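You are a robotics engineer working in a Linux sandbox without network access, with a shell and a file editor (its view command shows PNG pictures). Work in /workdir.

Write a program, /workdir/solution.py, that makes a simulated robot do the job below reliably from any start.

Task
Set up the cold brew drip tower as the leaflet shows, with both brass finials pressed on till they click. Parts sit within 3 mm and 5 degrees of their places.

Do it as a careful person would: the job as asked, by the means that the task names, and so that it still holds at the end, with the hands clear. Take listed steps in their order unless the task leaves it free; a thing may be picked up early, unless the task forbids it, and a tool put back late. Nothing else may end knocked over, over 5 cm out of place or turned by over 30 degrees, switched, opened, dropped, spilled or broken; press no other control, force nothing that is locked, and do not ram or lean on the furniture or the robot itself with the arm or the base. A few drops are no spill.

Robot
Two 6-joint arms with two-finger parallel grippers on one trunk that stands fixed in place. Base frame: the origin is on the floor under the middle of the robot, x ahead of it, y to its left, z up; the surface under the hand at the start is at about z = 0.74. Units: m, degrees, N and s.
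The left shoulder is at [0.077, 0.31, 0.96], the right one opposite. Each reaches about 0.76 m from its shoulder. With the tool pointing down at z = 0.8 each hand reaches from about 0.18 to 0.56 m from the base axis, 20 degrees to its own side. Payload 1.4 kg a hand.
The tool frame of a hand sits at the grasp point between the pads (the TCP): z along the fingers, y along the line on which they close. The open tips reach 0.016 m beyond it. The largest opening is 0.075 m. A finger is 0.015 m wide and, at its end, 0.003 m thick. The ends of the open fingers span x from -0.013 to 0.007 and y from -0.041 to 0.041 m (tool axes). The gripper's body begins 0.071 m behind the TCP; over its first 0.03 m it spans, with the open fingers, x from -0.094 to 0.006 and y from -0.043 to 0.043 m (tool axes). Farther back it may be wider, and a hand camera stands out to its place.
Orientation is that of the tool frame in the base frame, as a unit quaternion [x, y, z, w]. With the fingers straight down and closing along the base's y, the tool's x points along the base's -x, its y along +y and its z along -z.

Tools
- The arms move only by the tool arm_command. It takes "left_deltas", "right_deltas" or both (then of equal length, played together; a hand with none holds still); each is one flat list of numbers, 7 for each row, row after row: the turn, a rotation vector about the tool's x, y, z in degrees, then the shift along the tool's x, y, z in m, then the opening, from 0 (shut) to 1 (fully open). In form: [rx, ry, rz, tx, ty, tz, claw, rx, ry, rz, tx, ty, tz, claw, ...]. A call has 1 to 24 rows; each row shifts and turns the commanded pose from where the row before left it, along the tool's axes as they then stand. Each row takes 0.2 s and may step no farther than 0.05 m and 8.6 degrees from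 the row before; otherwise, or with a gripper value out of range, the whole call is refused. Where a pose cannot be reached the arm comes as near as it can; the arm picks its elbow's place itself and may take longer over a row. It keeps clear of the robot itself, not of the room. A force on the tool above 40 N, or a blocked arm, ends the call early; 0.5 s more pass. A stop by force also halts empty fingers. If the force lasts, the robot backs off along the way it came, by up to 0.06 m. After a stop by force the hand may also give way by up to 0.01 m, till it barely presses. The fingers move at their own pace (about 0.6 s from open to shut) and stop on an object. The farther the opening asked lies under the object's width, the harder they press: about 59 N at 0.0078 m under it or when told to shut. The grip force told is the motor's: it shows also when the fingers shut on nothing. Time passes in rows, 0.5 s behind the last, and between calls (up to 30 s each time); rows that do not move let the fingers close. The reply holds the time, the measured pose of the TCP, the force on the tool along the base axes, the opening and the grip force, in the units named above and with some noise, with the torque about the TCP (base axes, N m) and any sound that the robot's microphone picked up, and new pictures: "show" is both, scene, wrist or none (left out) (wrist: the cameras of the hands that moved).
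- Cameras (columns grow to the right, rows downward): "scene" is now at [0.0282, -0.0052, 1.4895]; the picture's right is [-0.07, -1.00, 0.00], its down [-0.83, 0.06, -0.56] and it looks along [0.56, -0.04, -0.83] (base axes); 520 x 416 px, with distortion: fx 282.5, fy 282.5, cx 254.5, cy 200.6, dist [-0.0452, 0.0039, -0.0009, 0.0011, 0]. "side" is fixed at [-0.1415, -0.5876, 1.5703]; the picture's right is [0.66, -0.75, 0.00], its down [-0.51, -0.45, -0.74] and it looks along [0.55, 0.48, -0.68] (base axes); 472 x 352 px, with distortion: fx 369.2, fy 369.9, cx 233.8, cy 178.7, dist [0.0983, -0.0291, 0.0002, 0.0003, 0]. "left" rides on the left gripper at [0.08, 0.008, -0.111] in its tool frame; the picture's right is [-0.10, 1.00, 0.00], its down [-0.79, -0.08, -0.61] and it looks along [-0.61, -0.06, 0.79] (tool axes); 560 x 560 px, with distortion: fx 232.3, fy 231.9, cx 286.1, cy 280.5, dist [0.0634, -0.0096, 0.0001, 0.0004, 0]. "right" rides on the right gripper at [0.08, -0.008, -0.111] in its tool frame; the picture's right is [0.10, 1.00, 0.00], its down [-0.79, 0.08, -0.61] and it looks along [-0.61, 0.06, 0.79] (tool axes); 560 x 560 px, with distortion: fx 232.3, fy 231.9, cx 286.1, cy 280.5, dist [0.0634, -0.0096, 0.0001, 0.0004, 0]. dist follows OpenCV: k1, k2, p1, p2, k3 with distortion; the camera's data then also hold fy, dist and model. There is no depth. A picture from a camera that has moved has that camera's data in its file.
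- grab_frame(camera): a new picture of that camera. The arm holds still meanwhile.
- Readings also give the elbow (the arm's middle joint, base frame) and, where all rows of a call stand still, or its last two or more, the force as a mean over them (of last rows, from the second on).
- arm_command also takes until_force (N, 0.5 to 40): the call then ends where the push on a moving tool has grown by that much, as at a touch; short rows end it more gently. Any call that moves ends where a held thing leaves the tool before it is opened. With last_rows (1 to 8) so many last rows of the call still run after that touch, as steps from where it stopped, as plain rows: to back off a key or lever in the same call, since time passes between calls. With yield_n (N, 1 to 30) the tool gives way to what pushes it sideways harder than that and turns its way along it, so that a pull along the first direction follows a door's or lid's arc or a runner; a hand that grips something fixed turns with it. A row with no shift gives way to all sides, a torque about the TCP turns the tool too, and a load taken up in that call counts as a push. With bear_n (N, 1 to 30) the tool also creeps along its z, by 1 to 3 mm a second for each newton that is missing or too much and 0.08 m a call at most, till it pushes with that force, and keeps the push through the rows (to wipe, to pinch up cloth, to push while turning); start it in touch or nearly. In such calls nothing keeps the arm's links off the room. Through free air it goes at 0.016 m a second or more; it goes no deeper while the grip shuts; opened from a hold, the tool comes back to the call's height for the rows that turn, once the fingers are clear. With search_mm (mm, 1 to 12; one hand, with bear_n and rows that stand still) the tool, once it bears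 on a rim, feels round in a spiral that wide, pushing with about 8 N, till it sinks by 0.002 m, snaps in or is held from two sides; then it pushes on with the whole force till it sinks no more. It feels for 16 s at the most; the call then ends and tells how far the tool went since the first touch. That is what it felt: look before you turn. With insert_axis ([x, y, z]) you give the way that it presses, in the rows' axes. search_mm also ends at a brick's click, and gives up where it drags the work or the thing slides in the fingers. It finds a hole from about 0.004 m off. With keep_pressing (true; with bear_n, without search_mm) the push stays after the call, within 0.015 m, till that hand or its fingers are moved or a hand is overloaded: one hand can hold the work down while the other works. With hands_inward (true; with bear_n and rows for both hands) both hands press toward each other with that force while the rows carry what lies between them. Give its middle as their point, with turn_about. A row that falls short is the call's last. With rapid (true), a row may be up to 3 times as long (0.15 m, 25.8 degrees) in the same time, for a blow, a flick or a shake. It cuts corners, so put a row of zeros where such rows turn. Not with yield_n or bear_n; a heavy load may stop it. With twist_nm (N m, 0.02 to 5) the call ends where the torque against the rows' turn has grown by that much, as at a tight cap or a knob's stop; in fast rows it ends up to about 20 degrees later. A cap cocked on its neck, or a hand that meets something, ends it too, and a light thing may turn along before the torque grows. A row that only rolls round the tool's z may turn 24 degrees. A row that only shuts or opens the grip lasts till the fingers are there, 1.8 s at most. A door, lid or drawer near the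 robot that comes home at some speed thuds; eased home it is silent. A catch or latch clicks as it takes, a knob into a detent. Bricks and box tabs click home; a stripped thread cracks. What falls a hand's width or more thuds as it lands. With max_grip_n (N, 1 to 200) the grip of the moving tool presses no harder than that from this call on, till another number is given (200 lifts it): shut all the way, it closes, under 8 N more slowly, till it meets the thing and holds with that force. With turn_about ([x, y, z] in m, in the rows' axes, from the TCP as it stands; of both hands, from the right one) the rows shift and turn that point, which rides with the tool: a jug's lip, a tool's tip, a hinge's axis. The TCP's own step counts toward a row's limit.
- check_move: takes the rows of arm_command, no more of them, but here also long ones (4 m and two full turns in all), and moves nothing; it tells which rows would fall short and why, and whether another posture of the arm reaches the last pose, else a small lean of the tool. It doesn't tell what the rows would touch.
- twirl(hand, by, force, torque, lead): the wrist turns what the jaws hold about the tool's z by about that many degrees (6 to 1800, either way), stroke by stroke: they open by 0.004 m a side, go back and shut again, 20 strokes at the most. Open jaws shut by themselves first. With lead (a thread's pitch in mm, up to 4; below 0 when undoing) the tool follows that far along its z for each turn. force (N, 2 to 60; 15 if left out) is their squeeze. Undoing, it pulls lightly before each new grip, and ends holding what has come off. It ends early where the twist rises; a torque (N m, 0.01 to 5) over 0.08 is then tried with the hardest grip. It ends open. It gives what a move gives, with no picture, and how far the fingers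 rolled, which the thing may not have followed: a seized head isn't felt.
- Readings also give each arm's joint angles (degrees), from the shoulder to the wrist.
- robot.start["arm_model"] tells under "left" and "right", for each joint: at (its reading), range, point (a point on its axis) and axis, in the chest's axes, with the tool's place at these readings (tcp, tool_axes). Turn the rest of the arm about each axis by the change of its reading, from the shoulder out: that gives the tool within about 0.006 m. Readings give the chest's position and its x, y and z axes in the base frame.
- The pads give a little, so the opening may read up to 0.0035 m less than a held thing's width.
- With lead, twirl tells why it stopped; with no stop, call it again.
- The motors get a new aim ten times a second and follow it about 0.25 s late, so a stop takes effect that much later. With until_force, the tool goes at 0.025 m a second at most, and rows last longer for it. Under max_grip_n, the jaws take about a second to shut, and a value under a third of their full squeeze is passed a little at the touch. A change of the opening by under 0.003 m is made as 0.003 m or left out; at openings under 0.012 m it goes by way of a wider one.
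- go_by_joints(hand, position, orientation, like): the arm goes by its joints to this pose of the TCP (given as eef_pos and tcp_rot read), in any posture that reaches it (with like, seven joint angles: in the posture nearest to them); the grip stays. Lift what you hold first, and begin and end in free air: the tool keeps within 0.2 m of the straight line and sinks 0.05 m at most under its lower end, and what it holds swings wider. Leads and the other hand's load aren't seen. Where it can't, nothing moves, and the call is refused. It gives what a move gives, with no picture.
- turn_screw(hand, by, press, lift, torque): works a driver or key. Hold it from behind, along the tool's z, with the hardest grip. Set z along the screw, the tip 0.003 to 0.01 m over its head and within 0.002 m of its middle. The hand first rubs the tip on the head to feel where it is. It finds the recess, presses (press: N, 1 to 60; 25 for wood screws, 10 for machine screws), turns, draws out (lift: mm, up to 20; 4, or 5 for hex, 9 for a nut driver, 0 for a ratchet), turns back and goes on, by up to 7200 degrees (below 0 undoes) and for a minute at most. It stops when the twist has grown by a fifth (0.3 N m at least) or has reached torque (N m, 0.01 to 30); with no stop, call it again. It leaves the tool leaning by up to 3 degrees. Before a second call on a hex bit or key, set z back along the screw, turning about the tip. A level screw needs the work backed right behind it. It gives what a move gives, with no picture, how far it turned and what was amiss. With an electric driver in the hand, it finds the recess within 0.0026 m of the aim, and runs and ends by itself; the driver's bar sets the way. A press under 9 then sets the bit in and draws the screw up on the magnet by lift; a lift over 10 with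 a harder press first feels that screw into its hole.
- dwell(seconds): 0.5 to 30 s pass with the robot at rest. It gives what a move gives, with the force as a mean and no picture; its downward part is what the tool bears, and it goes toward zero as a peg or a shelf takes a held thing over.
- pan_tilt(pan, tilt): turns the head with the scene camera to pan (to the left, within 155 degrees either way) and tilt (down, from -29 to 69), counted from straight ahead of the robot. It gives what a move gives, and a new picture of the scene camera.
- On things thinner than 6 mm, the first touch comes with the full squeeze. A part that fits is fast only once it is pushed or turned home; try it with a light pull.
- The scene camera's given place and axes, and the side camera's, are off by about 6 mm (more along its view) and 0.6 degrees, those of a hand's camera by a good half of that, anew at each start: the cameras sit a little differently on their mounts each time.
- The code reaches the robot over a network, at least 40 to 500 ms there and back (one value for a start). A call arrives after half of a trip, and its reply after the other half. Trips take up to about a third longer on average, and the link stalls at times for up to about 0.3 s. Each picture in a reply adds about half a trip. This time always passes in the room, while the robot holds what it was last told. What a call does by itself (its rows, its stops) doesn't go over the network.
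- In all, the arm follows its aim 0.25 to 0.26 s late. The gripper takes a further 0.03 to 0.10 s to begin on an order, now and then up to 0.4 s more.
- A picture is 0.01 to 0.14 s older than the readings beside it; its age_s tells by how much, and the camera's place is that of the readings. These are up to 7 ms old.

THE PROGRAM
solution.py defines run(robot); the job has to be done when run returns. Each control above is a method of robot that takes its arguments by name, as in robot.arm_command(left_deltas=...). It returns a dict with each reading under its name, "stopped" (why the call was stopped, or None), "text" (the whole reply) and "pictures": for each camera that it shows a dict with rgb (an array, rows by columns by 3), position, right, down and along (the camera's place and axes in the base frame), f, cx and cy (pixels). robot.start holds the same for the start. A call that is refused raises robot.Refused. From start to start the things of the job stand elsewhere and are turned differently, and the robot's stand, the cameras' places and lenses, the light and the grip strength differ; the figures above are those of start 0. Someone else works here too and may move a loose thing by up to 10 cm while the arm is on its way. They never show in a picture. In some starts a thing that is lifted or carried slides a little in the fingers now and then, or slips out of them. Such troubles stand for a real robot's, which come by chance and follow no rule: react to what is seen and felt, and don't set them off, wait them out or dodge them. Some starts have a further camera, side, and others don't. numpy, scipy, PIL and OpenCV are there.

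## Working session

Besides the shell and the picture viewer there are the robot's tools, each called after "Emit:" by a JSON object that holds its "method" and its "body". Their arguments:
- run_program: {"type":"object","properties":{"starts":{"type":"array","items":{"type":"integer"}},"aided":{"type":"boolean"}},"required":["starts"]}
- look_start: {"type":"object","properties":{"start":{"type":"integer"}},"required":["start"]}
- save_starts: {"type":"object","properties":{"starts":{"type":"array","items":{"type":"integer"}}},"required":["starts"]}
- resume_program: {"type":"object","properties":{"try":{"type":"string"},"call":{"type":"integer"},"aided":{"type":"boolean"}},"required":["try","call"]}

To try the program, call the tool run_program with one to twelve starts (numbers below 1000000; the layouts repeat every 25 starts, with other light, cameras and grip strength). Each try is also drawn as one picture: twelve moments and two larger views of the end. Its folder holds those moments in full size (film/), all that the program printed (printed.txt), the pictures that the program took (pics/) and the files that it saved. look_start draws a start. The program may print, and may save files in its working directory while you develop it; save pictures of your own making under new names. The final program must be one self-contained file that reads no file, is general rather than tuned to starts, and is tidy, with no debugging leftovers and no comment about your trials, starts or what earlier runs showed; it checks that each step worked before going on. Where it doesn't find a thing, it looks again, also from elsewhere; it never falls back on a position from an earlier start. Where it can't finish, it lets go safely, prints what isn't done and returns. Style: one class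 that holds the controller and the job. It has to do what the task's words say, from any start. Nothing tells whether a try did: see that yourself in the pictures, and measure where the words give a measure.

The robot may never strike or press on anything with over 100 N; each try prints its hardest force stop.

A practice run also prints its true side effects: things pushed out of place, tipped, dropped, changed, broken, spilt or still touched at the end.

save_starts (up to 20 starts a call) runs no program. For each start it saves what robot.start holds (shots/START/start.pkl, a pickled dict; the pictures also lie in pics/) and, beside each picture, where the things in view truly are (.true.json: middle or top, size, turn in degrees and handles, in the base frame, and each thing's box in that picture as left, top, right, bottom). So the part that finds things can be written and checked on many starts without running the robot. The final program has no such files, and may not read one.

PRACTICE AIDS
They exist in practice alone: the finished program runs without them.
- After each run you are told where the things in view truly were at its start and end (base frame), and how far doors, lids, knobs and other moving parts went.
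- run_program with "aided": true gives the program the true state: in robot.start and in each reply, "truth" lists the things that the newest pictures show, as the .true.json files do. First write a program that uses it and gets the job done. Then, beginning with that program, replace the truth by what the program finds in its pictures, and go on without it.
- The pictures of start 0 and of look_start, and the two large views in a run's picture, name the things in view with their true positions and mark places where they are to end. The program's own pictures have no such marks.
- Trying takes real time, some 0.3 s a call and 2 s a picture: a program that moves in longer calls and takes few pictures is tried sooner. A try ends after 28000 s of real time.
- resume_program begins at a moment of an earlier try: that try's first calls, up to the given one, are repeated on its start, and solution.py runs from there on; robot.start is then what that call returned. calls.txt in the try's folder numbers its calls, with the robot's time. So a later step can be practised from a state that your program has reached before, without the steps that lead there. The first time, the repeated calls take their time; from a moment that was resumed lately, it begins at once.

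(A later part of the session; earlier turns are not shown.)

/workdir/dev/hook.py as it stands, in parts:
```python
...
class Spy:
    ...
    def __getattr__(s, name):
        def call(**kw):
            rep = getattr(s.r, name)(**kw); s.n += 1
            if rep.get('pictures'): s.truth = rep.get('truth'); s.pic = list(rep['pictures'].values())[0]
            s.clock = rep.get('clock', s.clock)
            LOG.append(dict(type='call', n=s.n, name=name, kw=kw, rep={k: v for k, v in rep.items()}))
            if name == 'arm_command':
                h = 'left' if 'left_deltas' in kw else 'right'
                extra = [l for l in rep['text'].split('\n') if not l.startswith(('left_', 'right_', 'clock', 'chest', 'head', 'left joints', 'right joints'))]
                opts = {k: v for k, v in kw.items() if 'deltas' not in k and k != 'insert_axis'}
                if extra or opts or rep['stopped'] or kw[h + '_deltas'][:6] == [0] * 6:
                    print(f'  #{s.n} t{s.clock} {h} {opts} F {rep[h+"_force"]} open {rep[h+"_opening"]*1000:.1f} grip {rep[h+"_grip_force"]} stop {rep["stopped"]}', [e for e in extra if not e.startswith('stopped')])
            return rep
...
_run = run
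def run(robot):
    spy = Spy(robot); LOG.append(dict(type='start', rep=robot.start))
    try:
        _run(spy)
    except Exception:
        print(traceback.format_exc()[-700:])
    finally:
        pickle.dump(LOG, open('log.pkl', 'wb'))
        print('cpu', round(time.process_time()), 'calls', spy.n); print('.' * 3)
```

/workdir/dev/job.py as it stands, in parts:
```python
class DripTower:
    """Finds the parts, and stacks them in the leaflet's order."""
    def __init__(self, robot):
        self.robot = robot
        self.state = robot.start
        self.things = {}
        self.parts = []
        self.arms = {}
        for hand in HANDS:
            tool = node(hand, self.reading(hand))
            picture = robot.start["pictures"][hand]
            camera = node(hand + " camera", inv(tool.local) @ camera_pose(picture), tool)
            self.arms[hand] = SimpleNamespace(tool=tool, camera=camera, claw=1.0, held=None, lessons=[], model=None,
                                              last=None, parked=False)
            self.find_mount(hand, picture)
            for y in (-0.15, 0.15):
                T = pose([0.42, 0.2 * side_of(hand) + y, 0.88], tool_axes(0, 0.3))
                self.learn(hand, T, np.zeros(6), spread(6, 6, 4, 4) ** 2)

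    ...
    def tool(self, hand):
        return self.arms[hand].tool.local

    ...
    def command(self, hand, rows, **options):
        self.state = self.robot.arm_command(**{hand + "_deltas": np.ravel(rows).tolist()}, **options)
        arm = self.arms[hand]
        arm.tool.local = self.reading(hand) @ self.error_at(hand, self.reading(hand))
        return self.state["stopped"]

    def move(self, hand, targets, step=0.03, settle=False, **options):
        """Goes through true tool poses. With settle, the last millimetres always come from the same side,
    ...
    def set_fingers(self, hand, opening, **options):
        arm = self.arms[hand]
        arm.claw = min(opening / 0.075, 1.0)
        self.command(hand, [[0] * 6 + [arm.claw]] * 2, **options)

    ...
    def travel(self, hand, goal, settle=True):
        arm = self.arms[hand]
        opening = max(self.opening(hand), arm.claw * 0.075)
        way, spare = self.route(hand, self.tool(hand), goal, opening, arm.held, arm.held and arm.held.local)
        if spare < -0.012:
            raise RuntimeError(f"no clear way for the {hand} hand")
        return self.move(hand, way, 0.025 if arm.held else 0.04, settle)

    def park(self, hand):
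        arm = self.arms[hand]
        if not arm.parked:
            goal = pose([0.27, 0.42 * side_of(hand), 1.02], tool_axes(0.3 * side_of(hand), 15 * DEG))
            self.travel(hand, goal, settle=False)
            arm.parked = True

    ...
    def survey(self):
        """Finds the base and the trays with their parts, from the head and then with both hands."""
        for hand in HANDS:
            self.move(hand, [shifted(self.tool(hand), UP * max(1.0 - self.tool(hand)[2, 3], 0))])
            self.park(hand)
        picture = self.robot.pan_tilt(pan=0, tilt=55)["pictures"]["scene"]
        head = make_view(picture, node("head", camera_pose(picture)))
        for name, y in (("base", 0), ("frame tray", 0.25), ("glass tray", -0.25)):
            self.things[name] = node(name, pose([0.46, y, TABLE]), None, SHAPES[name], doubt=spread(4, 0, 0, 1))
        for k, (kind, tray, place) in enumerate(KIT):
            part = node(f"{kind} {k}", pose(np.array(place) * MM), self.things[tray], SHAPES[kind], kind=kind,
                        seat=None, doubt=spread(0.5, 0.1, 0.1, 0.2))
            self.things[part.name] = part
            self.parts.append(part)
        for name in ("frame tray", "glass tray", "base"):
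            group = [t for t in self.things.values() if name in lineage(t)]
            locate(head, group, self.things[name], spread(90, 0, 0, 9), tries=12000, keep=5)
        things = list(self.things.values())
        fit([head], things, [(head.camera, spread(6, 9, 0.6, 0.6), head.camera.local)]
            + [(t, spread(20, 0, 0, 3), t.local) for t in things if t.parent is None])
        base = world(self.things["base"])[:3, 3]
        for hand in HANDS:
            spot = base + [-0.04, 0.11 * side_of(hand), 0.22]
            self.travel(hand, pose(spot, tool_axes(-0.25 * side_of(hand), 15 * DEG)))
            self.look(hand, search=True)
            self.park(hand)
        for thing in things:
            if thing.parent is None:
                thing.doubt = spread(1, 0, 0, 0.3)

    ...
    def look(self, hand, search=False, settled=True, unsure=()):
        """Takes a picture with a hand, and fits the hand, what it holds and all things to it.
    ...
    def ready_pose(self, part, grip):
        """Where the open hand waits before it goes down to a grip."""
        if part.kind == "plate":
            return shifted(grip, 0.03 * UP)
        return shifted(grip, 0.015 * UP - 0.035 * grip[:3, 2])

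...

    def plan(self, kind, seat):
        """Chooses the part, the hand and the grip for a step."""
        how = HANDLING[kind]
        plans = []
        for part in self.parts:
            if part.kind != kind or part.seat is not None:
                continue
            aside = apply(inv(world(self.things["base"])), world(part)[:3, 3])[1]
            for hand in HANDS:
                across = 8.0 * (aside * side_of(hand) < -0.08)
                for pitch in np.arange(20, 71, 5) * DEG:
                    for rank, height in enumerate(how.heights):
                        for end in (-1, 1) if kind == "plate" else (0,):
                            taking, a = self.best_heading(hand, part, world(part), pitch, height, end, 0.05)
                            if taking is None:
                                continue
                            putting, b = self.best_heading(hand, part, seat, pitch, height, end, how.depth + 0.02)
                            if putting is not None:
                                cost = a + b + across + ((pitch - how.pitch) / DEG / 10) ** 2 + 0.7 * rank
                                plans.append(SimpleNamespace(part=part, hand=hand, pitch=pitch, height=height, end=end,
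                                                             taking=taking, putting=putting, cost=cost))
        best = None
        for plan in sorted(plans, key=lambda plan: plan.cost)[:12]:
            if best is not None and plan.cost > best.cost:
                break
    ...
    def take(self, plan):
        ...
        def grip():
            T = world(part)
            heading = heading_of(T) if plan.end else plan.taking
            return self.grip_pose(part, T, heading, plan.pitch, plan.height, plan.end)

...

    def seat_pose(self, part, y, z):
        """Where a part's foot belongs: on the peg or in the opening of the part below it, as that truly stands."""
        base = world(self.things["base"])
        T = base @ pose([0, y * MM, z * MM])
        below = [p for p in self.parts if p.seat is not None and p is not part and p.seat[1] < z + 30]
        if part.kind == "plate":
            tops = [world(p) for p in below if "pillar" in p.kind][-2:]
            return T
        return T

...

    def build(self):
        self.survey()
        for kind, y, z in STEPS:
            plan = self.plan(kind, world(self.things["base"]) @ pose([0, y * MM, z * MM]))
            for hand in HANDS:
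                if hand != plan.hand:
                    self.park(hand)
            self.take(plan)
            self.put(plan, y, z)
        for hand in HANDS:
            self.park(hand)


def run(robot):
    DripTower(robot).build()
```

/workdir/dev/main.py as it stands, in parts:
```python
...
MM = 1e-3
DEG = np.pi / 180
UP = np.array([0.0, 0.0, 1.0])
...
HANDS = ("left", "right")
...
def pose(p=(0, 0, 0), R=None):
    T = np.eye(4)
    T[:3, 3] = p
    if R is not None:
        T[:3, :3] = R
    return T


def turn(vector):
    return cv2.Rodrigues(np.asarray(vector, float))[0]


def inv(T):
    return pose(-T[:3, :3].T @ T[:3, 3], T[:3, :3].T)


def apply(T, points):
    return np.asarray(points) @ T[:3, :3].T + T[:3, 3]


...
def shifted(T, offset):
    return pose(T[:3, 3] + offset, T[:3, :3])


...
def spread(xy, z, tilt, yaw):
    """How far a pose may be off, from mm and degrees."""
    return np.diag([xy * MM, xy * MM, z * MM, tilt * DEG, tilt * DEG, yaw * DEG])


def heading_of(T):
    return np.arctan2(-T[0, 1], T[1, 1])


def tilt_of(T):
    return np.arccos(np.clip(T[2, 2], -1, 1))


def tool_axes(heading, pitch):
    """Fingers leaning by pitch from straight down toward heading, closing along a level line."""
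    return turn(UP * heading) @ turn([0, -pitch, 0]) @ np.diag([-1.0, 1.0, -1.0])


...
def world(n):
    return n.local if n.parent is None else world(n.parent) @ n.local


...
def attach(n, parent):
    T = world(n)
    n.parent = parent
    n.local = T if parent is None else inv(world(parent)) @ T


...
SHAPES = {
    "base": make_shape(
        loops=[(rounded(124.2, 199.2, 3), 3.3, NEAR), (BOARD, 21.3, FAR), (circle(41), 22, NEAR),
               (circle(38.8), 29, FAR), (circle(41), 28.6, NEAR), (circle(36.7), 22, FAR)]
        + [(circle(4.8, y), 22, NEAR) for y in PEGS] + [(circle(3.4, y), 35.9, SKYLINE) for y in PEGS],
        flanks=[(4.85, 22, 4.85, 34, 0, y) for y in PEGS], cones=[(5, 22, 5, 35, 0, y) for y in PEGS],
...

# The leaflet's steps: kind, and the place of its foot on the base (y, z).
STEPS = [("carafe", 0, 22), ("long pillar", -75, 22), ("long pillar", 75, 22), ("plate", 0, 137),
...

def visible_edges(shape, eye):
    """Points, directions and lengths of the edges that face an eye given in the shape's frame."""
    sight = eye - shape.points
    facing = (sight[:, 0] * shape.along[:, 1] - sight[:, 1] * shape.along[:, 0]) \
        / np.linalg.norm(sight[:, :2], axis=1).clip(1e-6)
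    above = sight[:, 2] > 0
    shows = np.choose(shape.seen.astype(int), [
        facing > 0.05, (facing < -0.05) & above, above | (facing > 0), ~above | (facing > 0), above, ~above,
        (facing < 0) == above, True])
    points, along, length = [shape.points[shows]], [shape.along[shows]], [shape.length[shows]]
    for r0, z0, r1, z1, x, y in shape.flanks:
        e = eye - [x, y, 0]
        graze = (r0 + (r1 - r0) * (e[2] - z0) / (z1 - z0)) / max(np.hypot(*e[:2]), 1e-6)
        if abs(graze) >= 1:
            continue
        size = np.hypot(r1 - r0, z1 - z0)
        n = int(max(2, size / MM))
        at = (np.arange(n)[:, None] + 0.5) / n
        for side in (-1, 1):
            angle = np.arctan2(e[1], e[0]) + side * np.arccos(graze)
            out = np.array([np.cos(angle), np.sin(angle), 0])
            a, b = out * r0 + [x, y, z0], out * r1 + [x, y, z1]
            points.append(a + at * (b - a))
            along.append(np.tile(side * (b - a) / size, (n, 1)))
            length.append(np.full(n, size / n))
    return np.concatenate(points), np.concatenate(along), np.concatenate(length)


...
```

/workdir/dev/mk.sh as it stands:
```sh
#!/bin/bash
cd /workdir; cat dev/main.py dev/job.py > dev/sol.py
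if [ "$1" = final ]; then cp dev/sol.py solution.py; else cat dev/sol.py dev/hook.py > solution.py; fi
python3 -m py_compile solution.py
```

```bash
cd /workdir; cut -c1-230 runs/007_start22/printed.txt | head -170
```

```text
 #7 look l mean 0.82 dhand 1.4 8.3 -2.2  cpu 1.0
 #10 look r mean 0.76 dhand 0.2 6.4 1.6  cpu 0.9
PLAN #11 t27.1 carafe 6 right pitch 40 h 74 end 0 az -4->35 cost 0.0 cpu 0.6
 #13 look r mean 0.74 dhand -1.1 1.1 1.1 carafe 6 m 0.75/110 cpu 0.5
 #15 look r mean 0.76 dhand -0.2 -0.0 -0.6 carafe 6 m 0.76/125 cpu 0.5
  #18 t39.7 right {} F [1.0, -0.6, 0.3] open 44.8 grip 59.2 stop None []
 #20 look r mean 0.77 dhand -0.7 0.2 -0.7 carafe 6 m 0.75/103 slid -0.6 -0.1 0.2 -0.0 -0.7 0.0 cpu 0.5
 #23 look r mean 0.76 dhand 2.3 0.0 -2.6 carafe 6 m 0.72/102 slid 0.0 0.2 -0.1 -0.3 -0.1 0.2 at 1.7 -1.6 46.8 tilt -0.2 0.4 | true mid 2 -2 foot 45 tilt 2 cpu 0.6
 #25 look r mean 0.77 dhand 0.1 0.0 -0.3 carafe 6 m 0.70/103 slid -0.1 -0.0 0.0 -0.1 -0.1 0.0 at -0.3 0.3 33.9 tilt -0.1 0.3 | true mid 0 0 foot 33 tilt 2 cpu 0.5
  #26 t56.1 right {'until_force': 10} F [1.4, 2.4, 2.0] open 44.8 grip 59.0 stop None []
 #27 look r mean 0.78 dhand -1.2 1.0 0.7 carafe 6 m 0.71/101 slid 0.5 -0.1 -0.3 0.4 1.1 -0.3 at -1.6 0.1 22.7 tilt 0.4 0.8 | true mid -0 1 foot 22 tilt 1 cpu 0.1
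  #28 t57.8 right {} F [0.5, -0.1, 2.3] open 71.8 grip 0.1 stop None []
 #30 look r mean 0.77 dhand -0.2 -0.5 -0.2 carafe 6 m 0.79/115 at -0.9 0.0 22.9 tilt -0.5 -0.3 | true mid -1 -0 foot 22 tilt 0 cpu 0.5
PLAN #30 t59.5 long pillar 0 left pitch 45 h 85 end 0 az 3->-43 cost 0.8 cpu 1.6
 #33 look l mean 0.90 dhand -0.7 2.2 -0.8 long pillar 0 m 0.90/174 cpu 0.5
 #35 look l mean 0.90 dhand 0.5 0.0 0.2 long pillar 0 m 0.92/194 cpu 0.5
  #37 t76.0 left {} F [-0.1, 0.0, 1.9] open 22.8 grip 58.9 stop None []
 #39 look l mean 0.89 dhand -0.3 0.1 -0.7 long pillar 0 m 0.85/141 slid 0.1 -0.1 -0.1 -0.3 -0.2 0.3 cpu 0.5
 #42 look l mean 0.79 dhand 5.5 4.4 -3.5 long pillar 0 m 0.83/141 slid 0.3 0.0 -0.3 0.1 -0.5 -0.1 at 6.2 -69.0 55.2 tilt -0.6 -0.5 | true mid 5 -70 foot 56 tilt 1 cpu 0.6
 #44 look l mean 0.79 dhand 0.0 0.3 0.3 long pillar 0 m 0.82/141 slid 0.2 0.0 -0.3 -0.0 -0.0 0.0 at -0.9 -74.3 40.6 tilt 0.0 -0.4 | true mid -1 -75 foot 40 tilt 1 cpu 0.6
 #46 look l mean 0.81 dhand -0.2 -0.1 0.2 long pillar 0 m 0.82/140 slid 0.2 0.0 -0.1 0.0 -0.2 -0.0 at 0.2 -75.1 40.5 tilt -0.3 -0.1 | true mid -0 -76 foot 40 tilt 1 cpu 0.6
  #47 t96.7 left {'until_force': 10} F [-0.5, 0.6, 1.8] open 22.4 grip 58.9 stop None []
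 #48 look l mean 0.79 dhand -0.2 -0.4 0.5 long pillar 0 m 0.78/141 slid 0.2 0.0 -0.2 0.0 -0.4 -0.0 at 0.3 -75.7 22.4 tilt -0.5 0.3 | true mid -0 -76 foot 22 tilt 1 cpu 0.1
  #49 t98.5 left {} F [-0.9, 1.1, 1.7] open 45.6 grip 0.0 stop None []
 #51 look l mean 0.82 dhand -1.0 -0.5 -1.4 long pillar 0 m 0.81/178 at -0.0 -75.4 22.2 tilt -0.4 0.4 | true mid -1 -75 foot 22 tilt 0 cpu 0.1
PLAN #51 t100.2 long pillar 1 left pitch 45 h 85 end 0 az -4->-30 cost 0.8 cpu 0.9
 #53 look l mean 0.91 dhand -0.7 0.4 -0.5 long pillar 1 m 0.90/173 cpu 0.5
 #55 look l mean 0.90 dhand 0.5 -0.0 0.5 long pillar 1 m 0.93/196 cpu 0.5
  #57 t114.0 left {} F [-0.2, 1.2, -0.2] open 22.8 grip 59.8 stop None []
 #59 look l mean 0.92 dhand -0.4 -0.0 -0.5 long pillar 1 m 0.89/141 slid -0.2 -0.0 0.1 -0.0 0.2 0.0 cpu 0.5
  #61 t122.8 left {} F [2.1, 0.1, -0.4] open 22.8 grip 60.0 stop None []
 #62 look l mean 0.83 dhand 0.1 0.5 -1.2 long pillar 1 m 0.85/138 slid 0.1 0.0 -0.0 0.0 0.2 -0.0 at -1.4 76.2 55.3 tilt 0.2 -0.7 | true mid -0 75 foot 55 tilt 1 cpu 0.6
 #64 look l mean 0.82 dhand -0.1 -0.5 0.1 long pillar 1 m 0.80/138 slid -0.1 0.0 -0.0 -0.0 0.2 0.0 at 0.6 75.1 41.3 tilt 0.1 0.1 | true mid 1 75 foot 41 tilt 0 cpu 0.2
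 #66 look l mean 0.83 dhand -0.2 0.1 -0.4 long pillar 1 m 0.80/139 slid -0.0 0.0 -0.0 -0.0 0.0 0.0 at -0.9 75.3 39.6 tilt 0.1 -0.2 | true mid -0 75 foot 39 tilt 0 cpu 0.2
 #68 look l mean 0.82 dhand -0.2 -0.1 0.2 long pillar 1 m 0.80/138 slid 0.1 -0.0 0.0 0.0 -0.1 -0.0 at 1.7 74.9 42.0 tilt -0.3 0.0 | true mid 2 75 foot 42 tilt 0 cpu 0.2
 #70 look l mean 0.83 dhand 0.0 -0.0 0.2 long pillar 1 m 0.80/139 slid 0.0 0.0 -0.1 -0.0 -0.0 0.0 at -0.4 74.6 40.6 tilt 0.1 0.3 | true mid 1 75 foot 40 tilt 0 cpu 0.2
  #71 t135.3 left {'until_force': 10} F [-3.6, 2.5, 2.3] open 22.4 grip 58.5 stop None []
 #72 look l mean 0.83 dhand 0.2 0.2 0.4 long pillar 1 m 0.79/139 slid 0.2 0.1 -0.1 0.0 -0.2 -0.0 at 0.1 74.9 22.3 tilt -0.1 0.1 | true mid 1 74 foot 22 tilt 0 cpu 0.2
  #73 t137.1 left {} F [-1.5, 0.7, 1.6] open 45.6 grip 0.0 stop None []
 #75 look l mean 0.82 dhand 0.0 0.3 -0.8 long pillar 1 m 0.80/177 at 0.2 74.9 22.0 tilt -0.1 -0.1 | true mid 1 75 foot 22 tilt 0 cpu 0.2
PLAN #75 t138.8 plate 5 left pitch 30 h 6 end 1 az 0->-2 cost 4.1 cpu 0.4
 #77 look l mean 0.83 dhand 0.2 -1.9 -0.3 plate 5 m 0.82/434 cpu 0.5
 #79 look l mean 0.84 dhand 0.1 -1.1 -0.1 plate 5 m 0.82/413 cpu 0.5
  #82 t152.0 left {} F [0.1, -0.5, 1.4] open 66.5 grip 58.7 stop None []
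 #84 look l mean 0.85 dhand -0.3 -1.3 -0.6 plate 5 m 0.87/381 slid -1.1 0.5 0.2 -0.6 -0.6 -1.0 cpu 0.1
 #87 look l mean 0.84 dhand -0.9 -0.8 -0.1 plate 5 m 0.88/381 slid -0.1 0.0 0.2 0.1 -0.1 0.1 at -0.7 3.8 180.5 tilt -0.9 -0.2 yaw 0.1 | true mid -0 5 foot 180 tilt 1 cpu 0.6
 #89 look l mean 0.84 dhand 0.3 0.1 0.1 plate 5 m 0.88/382 slid 0.1 -0.0 -0.1 -0.1 0.1 -0.0 at 0.7 0.5 163.6 tilt 0.1 0.1 yaw 0.2 | true mid 1 1 foot 164 tilt 0 cpu 0.2
 #91 look l mean 0.84 dhand 0.2 0.1 -0.2 plate 5 m 0.88/381 slid 0.1 -0.0 -0.1 -0.0 -0.0 -0.0 at 0.3 -0.4 163.6 tilt 0.1 0.1 yaw 0.2 | true mid 0 0 foot 164 tilt 0 cpu 0.2
  #92 t169.4 left {'until_force': 10} F [3.5, -2.4, 2.6] open 66.5 grip 59.1 stop None []
 #93 look l mean 0.82 dhand -0.0 -0.2 0.2 plate 5 m 0.80/354 slid 0.1 0.1 -0.1 -0.0 0.1 -0.0 at 0.0 -0.2 137.1 tilt -0.2 0.1 yaw 0.3 | true mid 0 0 foot 137 tilt 0 cpu 0.1
  #94 t171.2 left {} F [-3.3, 1.6, 0.0] open 74.9 grip 0.0 stop None []
 #96 look l mean 0.84 dhand 0.2 0.0 -0.5 plate 5 m 0.88/393 at 0.2 -0.3 136.5 tilt -0.2 0.1 yaw 0.0 | true mid 0 0 foot 137 tilt 0 cpu 0.1
PLAN #96 t172.7 grounds chamber 7 right pitch 40 h 50 end 0 az 13->35 cost 0.0 cpu 0.8
 #99 look r mean 0.78 dhand -1.0 -0.2 -0.2 grounds chamber 7 m 0.73/136 cpu 0.7
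 #101 look r mean 0.76 dhand 0.0 -0.5 0.0 grounds chamber 7 m 0.77/155 cpu 0.6
  #103 t189.5 right {} F [0.2, 0.8, -0.3] open 57.4 grip 58.8 stop None []
 #105 look r mean 0.78 dhand -0.6 1.4 0.0 grounds chamber 7 m 0.82/118 slid 0.5 -0.2 0.3 -0.0 0.8 -0.0 cpu 0.2
  #107 t198.3 right {} F [-0.3, -1.7, 0.2] open 57.4 grip 58.7 stop None []
 #108 look r mean 0.74 dhand -0.1 0.8 0.0 grounds chamber 7 m 0.73/118 slid -0.4 -0.0 0.3 -0.0 -0.3 0.0 at 0.0 -0.4 167.3 tilt -0.2 0.3 | true mid 1 1 foot 167 tilt 1 cpu 0.6
 #110 look r mean 0.75 dhand -0.1 -0.3 -0.4 grounds chamber 7 m 0.70/118 slid 0.2 0.0 -0.2 0.0 0.0 -0.0 at -1.2 0.6 151.1 tilt -0.0 0.1 | true mid -0 2 foot 150 tilt 0 cpu 0.1
 #112 look r mean 0.75 dhand 0.2 0.2 0.3 grounds chamber 7 m 0.71/119 slid 0.0 0.0 -0.1 0.0 0.0 -0.0 at 0.6 0.4 152.6 tilt -0.2 0.0 | true mid 2 2 foot 152 tilt 1 cpu 0.1
 #114 look r mean 0.76 dhand -0.1 -0.0 0.2 grounds chamber 7 m 0.70/119 slid -0.1 0.0 0.1 -0.0 0.0 0.0 at 0.5 0.1 152.0 tilt 0.1 -0.3 | true mid 2 1 foot 151 tilt 1 cpu 0.1
  #115 t209.0 right {'until_force': 10} F [-5.5, -2.9, -1.0] open 57.4 grip 58.6 stop None []
 #116 look r mean 0.75 dhand 0.3 0.2 -0.1 grounds chamber 7 m 0.80/98 slid 0.3 0.0 -0.4 -0.0 0.1 0.0 at -1.7 -0.3 121.7 tilt 0.4 -0.0 | true mid -0 1 foot 121 tilt 0 cpu 0.1
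  #117 t211.0 right {} F [-2.1, -2.1, -0.6] open 74.9 grip 0.1 stop None []
 #119 look r mean 0.76 dhand -0.3 0.4 -0.3 grounds chamber 7 m 0.77/122 at -0.7 -0.0 120.6 tilt 1.2 0.9 | true mid -0 1 foot 121 tilt 0 cpu 0.1
PLAN #119 t212.8 filter 8 right pitch 40 h 71 end 0 az 1->35 cost 0.9 cpu 0.8
 #121 look r mean 0.77 dhand -0.4 2.5 -0.4 filter 8 m 0.88/116 cpu 0.6
 #123 look r mean 0.79 dhand 0.5 1.1 0.2 filter 8 m 0.85/125 cpu 0.1
  #125 t224.7 right {} F [-1.4, 0.0, 0.1] open 13.3 grip 58.7 stop None []
 #127 look r mean 0.80 dhand -0.1 0.2 -0.4 filter 8 m 0.85/115 slid -0.2 0.0 0.1 0.4 -0.4 -0.3 cpu 0.1
 #130 look r mean 0.71 dhand -0.3 0.8 0.4 filter 8 m 0.88/114 slid -0.1 0.4 0.4 0.1 0.1 -0.1 at -0.9 -2.5 206.4 tilt -0.1 0.3 | true mid -1 -3 foot 206 tilt 1 cpu 0.1
 #132 look r mean 0.74 dhand 0.2 -0.2 -0.3 filter 8 m 0.88/115 slid 0.0 0.0 0.1 0.0 -0.0 -0.0 at -0.4 0.2 189.1 tilt -0.1 0.4 | true mid 0 -1 foot 189 tilt 1 cpu 0.1
  #133 t241.3 right {'until_force': 10} F [0.6, 0.9, 2.2] open 13.3 grip 58.6 stop None []
 #134 look r mean 0.76 dhand -0.8 1.5 0.4 filter 8 m 0.88/12 slid 0.0 -0.1 0.0 0.0 -0.0 -0.0 at -0.1 1.0 126.3 tilt -0.2 -0.2 | true mid -0 1 foot 126 tilt 1 cpu 0.1
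  #135 t243.0 right {} F [-1.2, -1.3, 0.1] open 36.5 grip 0.1 stop None []
 #137 look r mean 0.75 dhand 0.4 0.6 0.0 filter 8 m 0.94/29 at -0.9 1.5 125.4 tilt 0.3 -0.9 | true mid -0 1 foot 125 tilt 0 cpu 0.1
PLAN #137 t244.7 short pillar 2 left pitch 50 h 58 end 0 az -11->-43 cost 0.3 cpu 2.3
 #140 look l mean 0.90 dhand 0.1 -2.0 -0.1 short pillar 2 m 0.91/155 cpu 0.1
 #142 look l mean 0.94 dhand -0.0 -0.2 0.0 short pillar 2 m 0.95/169 cpu 0.1
  #146 t262.8 left {} F [-0.3, 0.7, -0.3] open 22.4 grip 58.6 stop None []
 #148 look l mean 0.93 dhand -0.4 -1.6 -0.6 short pillar 2 m 0.94/107 slid -0.2 -0.1 0.1 -0.4 0.5 0.5 cpu 0.1
 #151 look l mean 0.77 dhand -1.0 2.1 -0.3 short pillar 2 m 0.85/107 slid -0.0 -0.0 0.0 -0.0 -0.1 0.0 at -0.6 -70.9 179.3 tilt -0.4 -0.7 | true mid -2 -71 foot 179 tilt 1 cpu 0.6
 #153 look l mean 0.77 dhand 0.4 -0.2 -0.1 short pillar 2 m 0.83/108 slid -0.0 -0.0 -0.0 -0.0 0.0 0.0 at 1.5 -75.5 163.7 tilt -0.1 0.2 | true mid -0 -74 foot 164 tilt 1 cpu 0.1
 #155 look l mean 0.78 dhand 0.2 -0.0 -0.3 short pillar 2 m 0.82/107 slid -0.0 0.0 0.0 0.0 -0.2 -0.0 at -0.4 -75.4 162.6 tilt 0.1 0.1 | true mid -2 -74 foot 163 tilt 0 cpu 0.1
  #156 t281.1 left {'until_force': 10} F [1.1, -0.2, 1.4] open 22.4 grip 59.1 stop None []
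 #157 look l mean 0.77 dhand 0.3 -0.0 0.8 short pillar 2 m 0.81/107 slid 0.1 -0.0 -0.1 0.0 0.3 -0.1 at 0.0 -75.4 148.5 tilt 0.2 0.1 | true mid -2 -74 foot 149 tilt 0 cpu 0.1
  #158 t282.9 left {} F [-1.9, 2.3, -0.9] open 45.6 grip 0.0 stop None []
 #160 look l mean 0.82 dhand -0.3 -0.4 -1.2 short pillar 2 m 0.86/156 at 0.1 -75.3 146.9 tilt 0.5 -0.6 | true mid -1 -75 foot 147 tilt 0 cpu 0.1
PLAN #160 t284.6 short pillar 3 left pitch 50 h 58 end 0 az -18->-30 cost 0.3 cpu 1.2
  #162 t292.8 left {} F [-2.3, 0.7, 1.0] open 45.6 grip 0.0 stop None []
 #163 look l mean 0.81 dhand 0.8 -0.7 0.4 short pillar 3 m 0.93/154 cpu 0.1
 #165 look l mean 0.85 dhand -0.0 0.5 -0.0 short pillar 3 m 0.95/166 cpu 0.1
  #167 t298.8 left {} F [-0.3, -0.5, 0.0] open 22.8 grip 58.7 stop None []
 #169 look l mean 0.85 dhand 0.2 -1.0 -0.7 short pillar 3 m 0.94/107 slid -0.5 -0.2 0.4 -0.1 0.6 0.1 cpu 0.1
 #171 look l mean 0.82 dhand 0.8 0.2 -0.1 short pillar 3 m 0.92/104 slid -1.1 0.1 -0.8 0.1 0.2 -0.1 at -0.1 76.4 180.2 tilt 0.1 0.1 | true mid -0 77 foot 180 tilt 0 cpu 0.2
 #173 look l mean 0.83 dhand -0.2 0.2 0.4 short pillar 3 m 0.87/103 slid -0.7 -0.0 -0.7 0.0 0.0 -0.0 at -0.8 75.4 165.4 tilt 0.2 0.1 | true mid -1 76 foot 165 tilt 0 cpu 0.2
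 #175 look l mean 0.84 dhand 0.2 -0.0 -0.1 short pillar 3 m 0.89/98 slid -0.9 0.0 -0.5 -0.0 0.0 0.0 at 0.8 75.8 165.3 tilt -0.0 -0.1 | true mid 1 76 foot 165 tilt 0 cpu 0.2
 #177 look l mean 0.83 dhand -0.0 -0.2 0.1 short pillar 3 m 0.87/97 slid -0.6 0.1 -0.6 -0.0 0.1 0.0 at 0.3 74.9 165.0 tilt -0.3 -0.4 | true mid -0 75 foot 165 tilt 1 cpu 0.2
  #178 t315.2 left {'until_force': 10} F [-0.1, -0.4, 1.7] open 22.8 grip 59.2 stop None []
 #179 look l mean 0.83 dhand -1.2 -1.3 0.3 short pillar 3 m 0.89/94 slid -0.7 -0.1 -0.7 0.0 0.3 -0.0 at -0.6 74.3 147.3 tilt -0.0 -0.2 | true mid -0 74 foot 147 tilt 0 cpu 0.2
  #180 t317.1 left {} F [-2.8, 1.2, -0.1] open 46.0 grip 0.0 stop None []
 #182 look l mean 0.84 dhand -0.3 0.4 -0.4 short pillar 3 m 0.92/159 at -0.8 74.3 147.1 tilt 0.5 -0.4 | true mid -0 74 foot 147 tilt 0 cpu 0.2
PLAN #182 t318.8 plate 4 left pitch 30 h 6 end 1 az 1->-2 cost 4.1 cpu 0.4
 #184 look l mean 0.76 dhand -0.0 0.1 -0.5 plate 4 m 0.85/428 cpu 0.6
 #186 look l mean 0.76 dhand -0.2 0.9 -0.5 plate 4 m 0.84/413 cpu 0.1
  #189 t330.8 left {} F [-0.5, 0.2, -0.2] open 66.5 grip 58.6 stop None []
 #191 look l mean 0.76 dhand -0.1 -0.9 -0.2 plate 4 m 0.88/377 slid -0.8 0.1 0.8 -0.5 -0.3 -1.0 cpu 0.1
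 #194 look l mean 0.82 dhand -0.9 -0.7 -0.2 plate 4 m 0.88/379 slid 0.2 -0.1 -0.2 -0.2 0.0 -0.1 at -2.6 1.5 278.7 tilt 0.3 -0.5 yaw 0.0 | true mid -3 2 foot 278 tilt 1 cpu 0.2
 #196 look l mean 0.82 dhand 0.1 0.2 0.2 plate 4 m 0.87/377 slid 0.0 0.0 -0.1 -0.0 0.0 -0.0 at 0.6 0.0 264.5 tilt -0.5 0.2 yaw -0.1 | true mid 1 0 foot 264 tilt 0 cpu 0.2
  #197 t345.3 left {'until_force': 10} F [-4.0, 3.2, -3.9] open 66.1 grip 58.5 stop stopped in row 2 (left hand): the force on the tool changed by as much as was asked; the commanded pose now lies on the row's line, as far along a
 #198 look l mean 0.83 dhand -0.1 -0.0 0.2 plate 4 m 0.88/380 slid 0.0 0.0 -0.0 0.0 0.0 0.0 at 0.6 -0.3 263.9 tilt -0.4 0.2 yaw -0.2 | true mid 1 0 foot 264 tilt 0 cpu 0.2
  #199 t347.1 left {} F [-3.0, 3.0, -2.5] open 74.9 grip 0.0 stop None []
 #201 look l mean 0.53 dhand -1.1 -0.3 -0.0 plate 4 m 0.18/417 at 2.0 0.0 263.6 tilt 0.8 1.0 yaw -1.4 | true mid 0 -1 foot 237 tilt 0 cpu 0.2
obot).build()
    ~~~~~~~~~~~~~~~~~~~~~~^^
  File "solution.py", line 1033, in build
    plan = self.plan(kind, world(self.things["base"]) @ pose([0, y * MM, z * MM]))
  File "solution.py", line 1075, in <lambda>
    setattr(DripTower, name, lambda self, *a, **k: fn(orig, self, *a, **k))
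                                                   ~~^^^^^^^^^^^^^^^^^^^^^
  File "solution.py", line 1096, in _plan
    t0 = time.process_time(); p = orig(self, *a, **k); self._part = p.part
                                  ~~~~^^^^^^^^^^^^^^^
  File "solution.py", line 947, in plan
    raise RuntimeError(f"no hand can bring the {kind} to its place")
RuntimeError: no hand can bring the finial to its place

cpu 38 calls 201
...
```

View /workdir/runs/007_start22/film.png

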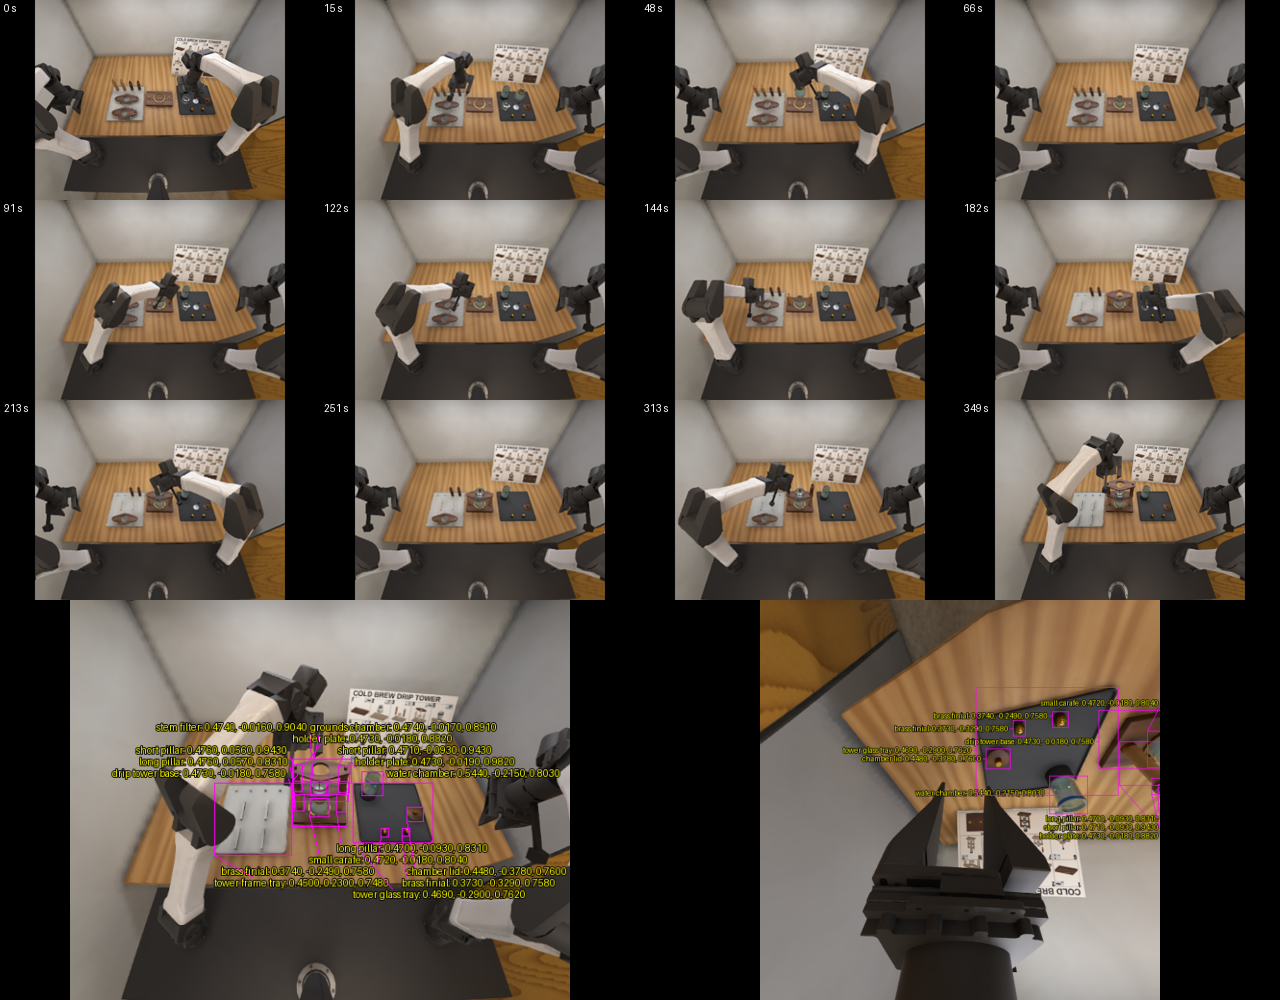

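```bash
cd /workdir; python3 - <<'E'
s=open('dev/job.py').read()
old=s[s.index("    def seat_pose(self, part, y, z):"):s.index("    def build(self):")]
new='''    def seat_pose(self, step):
        """Where a part's foot belongs: on the pegs or in the opening of the parts below it, as they truly stand."""
        base = world(self.things["base"])
        seat = base @ pose([0, step.y, step.z])
        tops = [apply(world(self.placed[k]), [0, 0, step.entry - STEPS[k].z]) for k in step.on]
        if tops:
            seat[:2, 3] = np.mean(tops, 0)[:2]
        if len(tops) == 2:
            line = (tops[1] - tops[0]) * np.sign(STEPS[step.on[1]].y)
            seat[:3, :3] = turn(UP * np.arctan2(-line[0], line[1]))
        return seat

    def put(self, plan, step):
        hand, part, how = plan.hand, plan.part, HANDLING[plan.part.kind]
        arm = self.arms[hand]
        depth = step.entry - step.z

        def over(height):
            seat = self.seat_pose(step)
            if not plan.end:
                held = heading_of(pose(R=tool_axes(plan.putting, plan.pitch)) @ part.local)
                seat = pose(seat[:3, 3], turn(UP * held))
            return shifted(seat, height * UP) @ inv(part.local)

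        def offset():
            return inv(self.seat_pose(step)) @ world(part)

        self.travel(hand, over(depth + 0.02))
        self.look(hand)
        for _ in range(4):
            self.move(hand, [over(depth + 0.005)], 0.008, settle=True)
            self.look(hand)
            if np.hypot(*offset()[:2, 3]) < 0.0008 and tilt_of(offset()) < DEG:
                break
        for _ in range(3):
            self.move(hand, [over(-0.002)], 0.004, until_force=15)
            self.look(hand, settled=False)
            if offset()[2, 3] < 0.001 or part.kind == "finial":
                break
        if part.kind == "finial":
            for force in (15, 30):
                self.command(hand, [[0] * 6 + [0]] * 10, bear_n=force, insert_axis=(-self.tool(hand)[2, :3]).tolist())
                self.look(hand, settled=False)
        self.set_fingers(hand, how.gap)
        arm.held = None
        attach(part, self.things["base"])
        self.placed.append(part)
        part.doubt = spread(0.3, 0.2, 0.2, 0.2)
        self.move(hand, [self.ready_pose(part, self.tool(hand))], 0.01)
        self.look(hand, settled=False, unsure=[(part, spread(1, 2, 1.5, 1))])

'''
s=s.replace(old,new)
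old=s[s.index("    def build(self):"):s.index("def run(robot):")]
new='''    def build(self):
        if not self.things:
            self.survey()
        for step in STEPS[len(self.placed):]:
            plan = self.plan(step)
            for hand in HANDS:
                if hand != plan.hand:
                    self.park(hand)
            self.take(plan)
            self.put(plan, step)
        for hand in HANDS:
            self.park(hand)


'''
s=s.replace(old,new)
s=s.replace('''    def plan(self, kind, seat):
        """Chooses the part, the hand and the grip for a step."""
''','''    def plan(self, step):
        """Chooses the part, the hand and the grip for a step."""
        kind, seat, depth = step.kind, self.seat_pose(step), step.entry - step.z
''')
s=s.replace("part.kind != kind or part.seat is not None","part.kind != kind or any(part is p for p in self.placed)")
s=s.replace("how.depth","depth").replace("                        seat=None, doubt","                        doubt")
s=s.replace("        self.parts = []\n","        self.parts = []\n        self.placed = []\n")
open('dev/job.py','w').write(s)
m=open('dev/main.py').read()
old=m[m.index("# The leaflet's steps"):m.index("def visible_edges")]
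new='''# The leaflet's steps: kind, the place of its foot on the base (y, z), the height at which its foot meets the
# seat's mouth or tip, and the earlier steps whose parts make that seat.
STEPS = [SimpleNamespace(kind=kind, y=y * MM, z=z * MM, entry=entry * MM, on=on) for kind, y, z, entry, on in [
    ("carafe", 0, 22, 29, []), ("long pillar", -75, 22, 36, []), ("long pillar", 75, 22, 36, []),
    ("plate", 0, 137, 159, [1, 2]), ("grounds chamber", 0, 121, 147, [3]), ("filter", 0, 125, 181, [4]),
    ("short pillar", -75, 147, 159, [1]), ("short pillar", 75, 147, 159, [2]), ("plate", 0, 237, 259, [6, 7]),
    ("finial", 75, 247, 259, [7]), ("finial", -75, 247, 259, [6]), ("water chamber", 0, 209, 247, [8]),
    ("lid", 0, 317, 324, [11])]]


def handling(width, heights, ahead, pitch, gap, rise=25):
    """width: across the grip. heights: of the grip above the foot, best first. ahead: of the grip from the TCP.
    pitch: the best lean of the fingers (degrees). gap: opening to come by. rise: lift that frees it from its tray."""
    return SimpleNamespace(width=width * MM, heights=np.array(heights) * MM, ahead=ahead * MM, pitch=pitch * DEG,
                           gap=gap * MM, rise=rise * MM)


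HANDLING = {
    "carafe": handling(46, [74], 5, 40, 72),
    "long pillar": handling(24, [70, 85], 0, 45, 46),
    "short pillar": handling(24, [58, 70], 0, 45, 46),
    "plate": handling(67, [5.5], 5, 30, 75),
    "grounds chamber": handling(59, [50], 0, 40, 75),
    "filter": handling(14, [71], 7, 40, 36),
    "finial": handling(22, [13], 7, 35, 44),
    "water chamber": handling(59, [100], 0, 50, 75, 50),
    "lid": handling(17, [26.5], 7, 40, 40),
}


'''
m=m.replace(old,new)
open('dev/main.py','w').write(m)
h=open('dev/hook.py').read()
h=h.replace("    t0 = time.process_time(); p = orig(self, *a, **k); self._part = p.part\n",
"    pickle.dump({k: v for k, v in self.__dict__.items() if k not in ('robot', 'state')}, open(f'state{self.robot.n}.pkl', 'wb'))\n    t0 = time.process_time(); p = orig(self, *a, **k); self._part = p.part\n")
h=h.replace("        _run(spy)\n","""        if robot.start.get('clock', 1) > 0.5:
            path, n = open('/workdir/dev/resume.txt').read().split(); spy.n = int(n)
            job = DripTower.__new__(DripTower); job.__dict__.update(pickle.load(open(f'/workdir/runs/{path}/state{n}.pkl', 'rb')))
            job.robot = spy; job.state = spy.dwell(seconds=0.5)
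            for t in job.things.values(): t.shape = SHAPES[getattr(t, 'kind', t.name)]
            job.build()
        else:
            _run(spy)
""")
h=h.replace("f'  #{s.n} t{s.clock} {h} {opts} F {rep[h+\"_force\"]} open {rep[h+\"_opening\"]*1000:.1f} grip {rep[h+\"_grip_force\"]} stop {rep[\"stopped\"]}'","f'  #{s.n} t{s.clock} {h} {opts} F {rep[h+\"_force\"]} open {rep[h+\"_opening\"]*1000:.1f} grip {rep[h+\"_grip_force\"]} stop {str(rep[\"stopped\"])[:90]}'")
h=h.replace("print('.' * 3)","print('.' * 1500)")
open('dev/hook.py','w').write(h)
E
dev/mk.sh
```

```text
(no output)
```

Emit:
{"method": "run_program", "body": {"starts": [22], "aided": true}}

```text
start 22: the program ran to its end; ended at 525 s after 304 calls; force stops 0; side effects: dt finial was dropped, not set down; dt finial was dropped, not set down; dt jar was dropped, not set down; dt lid was dropped, not set down; picture: runs/008_start22/film.png
truly, at the start (base frame, m): drip tower base middle [0.473, -0.018, 0.758], turned -92.0 degrees; long pillar middle [0.565, 0.32, 0.812], turned -90.0 degrees; long pillar middle [0.565, 0.26, 0.812], turned -90.0 degrees; holder plate middle [0.355, 0.23, 0.761], turned -90.0 degrees; short pillar middle [0.565, 0.2, 0.8], turned -90.0 degrees; short pillar middle [0.565, 0.14, 0.8], turned -90.0 degrees; holder plate middle [0.47, 0.23, 0.761], turned -90.0 degrees; small carafe middle [0.543, -0.335, 0.786], turned -90.0 degrees; grounds chamber middle [0.449, -0.21, 0.774], turned -90.0 degrees; stem filter middle [0.449, -0.295, 0.783], turned -90.0 degrees; water chamber middle [0.544, -0.215, 0.803], turned -90.0 degrees; chamber lid middle [0.448, -0.378, 0.76], turned -90.0 degrees; brass finial middle [0.374, -0.249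, 0.758], turned -90.0 degrees; brass finial middle [0.373, -0.329, 0.758], turned -90.0 degrees; tower glass tray middle [0.469, -0.29, 0.762], turned -90.0 degrees; tower frame tray middle [0.45, 0.23, 0.748], turned -90.0 degrees
truly, at the end (base frame, m): drip tower base middle [0.473, -0.018, 0.758], turned -92.0 degrees; long pillar middle [0.471, -0.093, 0.831], turned -125.0 degrees; long pillar middle [0.475, 0.057, 0.83], turned -122.0 degrees; holder plate middle [0.591, 0.009, 0.745], turned -61.0 degrees; short pillar middle [0.58, -0.132, 0.752], turned -73.0 degrees; short pillar middle [0.485, 0.034, 0.774], turned -84.0 degrees; holder plate middle [0.472, -0.018, 0.882], turned -92.0 degrees; small carafe middle [0.473, -0.019, 0.804], turned -50.0 degrees; grounds chamber middle [0.472, -0.017, 0.891], turned -70.0 degrees; stem filter middle [0.467, -0.017, 0.906], turned -48.0 degrees; water chamber middle [0.636, 0.093, 0.772], turned -50.0 degrees; chamber lid middle [0.49, -0.02, 0.947], turned -54.0 degrees; brass finial middle [0.78, 0.087, 0.751], turned 3.0 degrees; brass finial middle [0.628, -0.1, 0.751], turned -77.0 degrees; tower glass tray middle [0.468, -0.29, 0.762], turned -90.0 degrees; tower frame tray middle [0.45, 0.23, 0.748], turned -90.0 degrees
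29 tilt 1 cpu 0.1
 #294 look r mean 0.24 dhand -0.3 0.5 -1.7 lid 10 m 0.60/73 slid -0.0 0.0 0.1 -0.0 0.0 0.0 at 3.0 2.9 328.3 tilt -0.4 -0.2 | true mid -0 3 foot 333 tilt 1 cpu 0.1
 #296 look r mean 0.24 dhand 1.0 0.2 -1.6 lid 10 m 0.60/73 slid -0.0 0.0 0.1 0.0 0.0 -0.0 at 2.6 2.7 326.3 tilt 0.1 -0.1 | true mid -1 2 foot 332 tilt 1 cpu 0.1
 #298 look r mean 0.24 dhand -0.3 -0.2 -1.1 lid 10 m 0.60/73 slid 0.0 -0.1 -0.1 -0.0 -0.0 0.0 at 1.3 1.8 329.3 tilt 0.0 -0.3 | true mid -2 1 foot 336 tilt 1 cpu 0.2
  #299 t518.0 right {'until_force': 15} F [3.9, 2.6, 2.4] open 16.3 grip 58.9 stop None []
 #300 look r mean 0.27 dhand 2.5 1.0 -2.0 lid 10 m 0.62/38 slid 0.4 0.1 0.0 0.0 -1.1 -0.0 at 3.2 3.4 311.2 tilt -0.3 -0.6 | true mid -2 2 foot 320 tilt 1 cpu 0.1
  #301 t519.8 right {} F [-1.2, -1.2, -1.5] open 40.3 grip 0.0 stop None ['heard: thud']
 #303 look r mean 0.23 dhand -0.7 0.3 0.0 lid 10 m 0.06/56 at 3.4 3.9 312.2 tilt -0.7 -1.5 | true mid 17 -2 foot 165 tilt 49 cpu 0.1
cpu 53 calls 304
.........................................................................................................................................................................................................................................................................................................................................................................................................................................................................................................................................................................................................................................................................................................................................................................................................................................................................................................................................................................................................................................................................................................................................................................................................................................................................................................................................................................................................................................................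...................................................................................................
```

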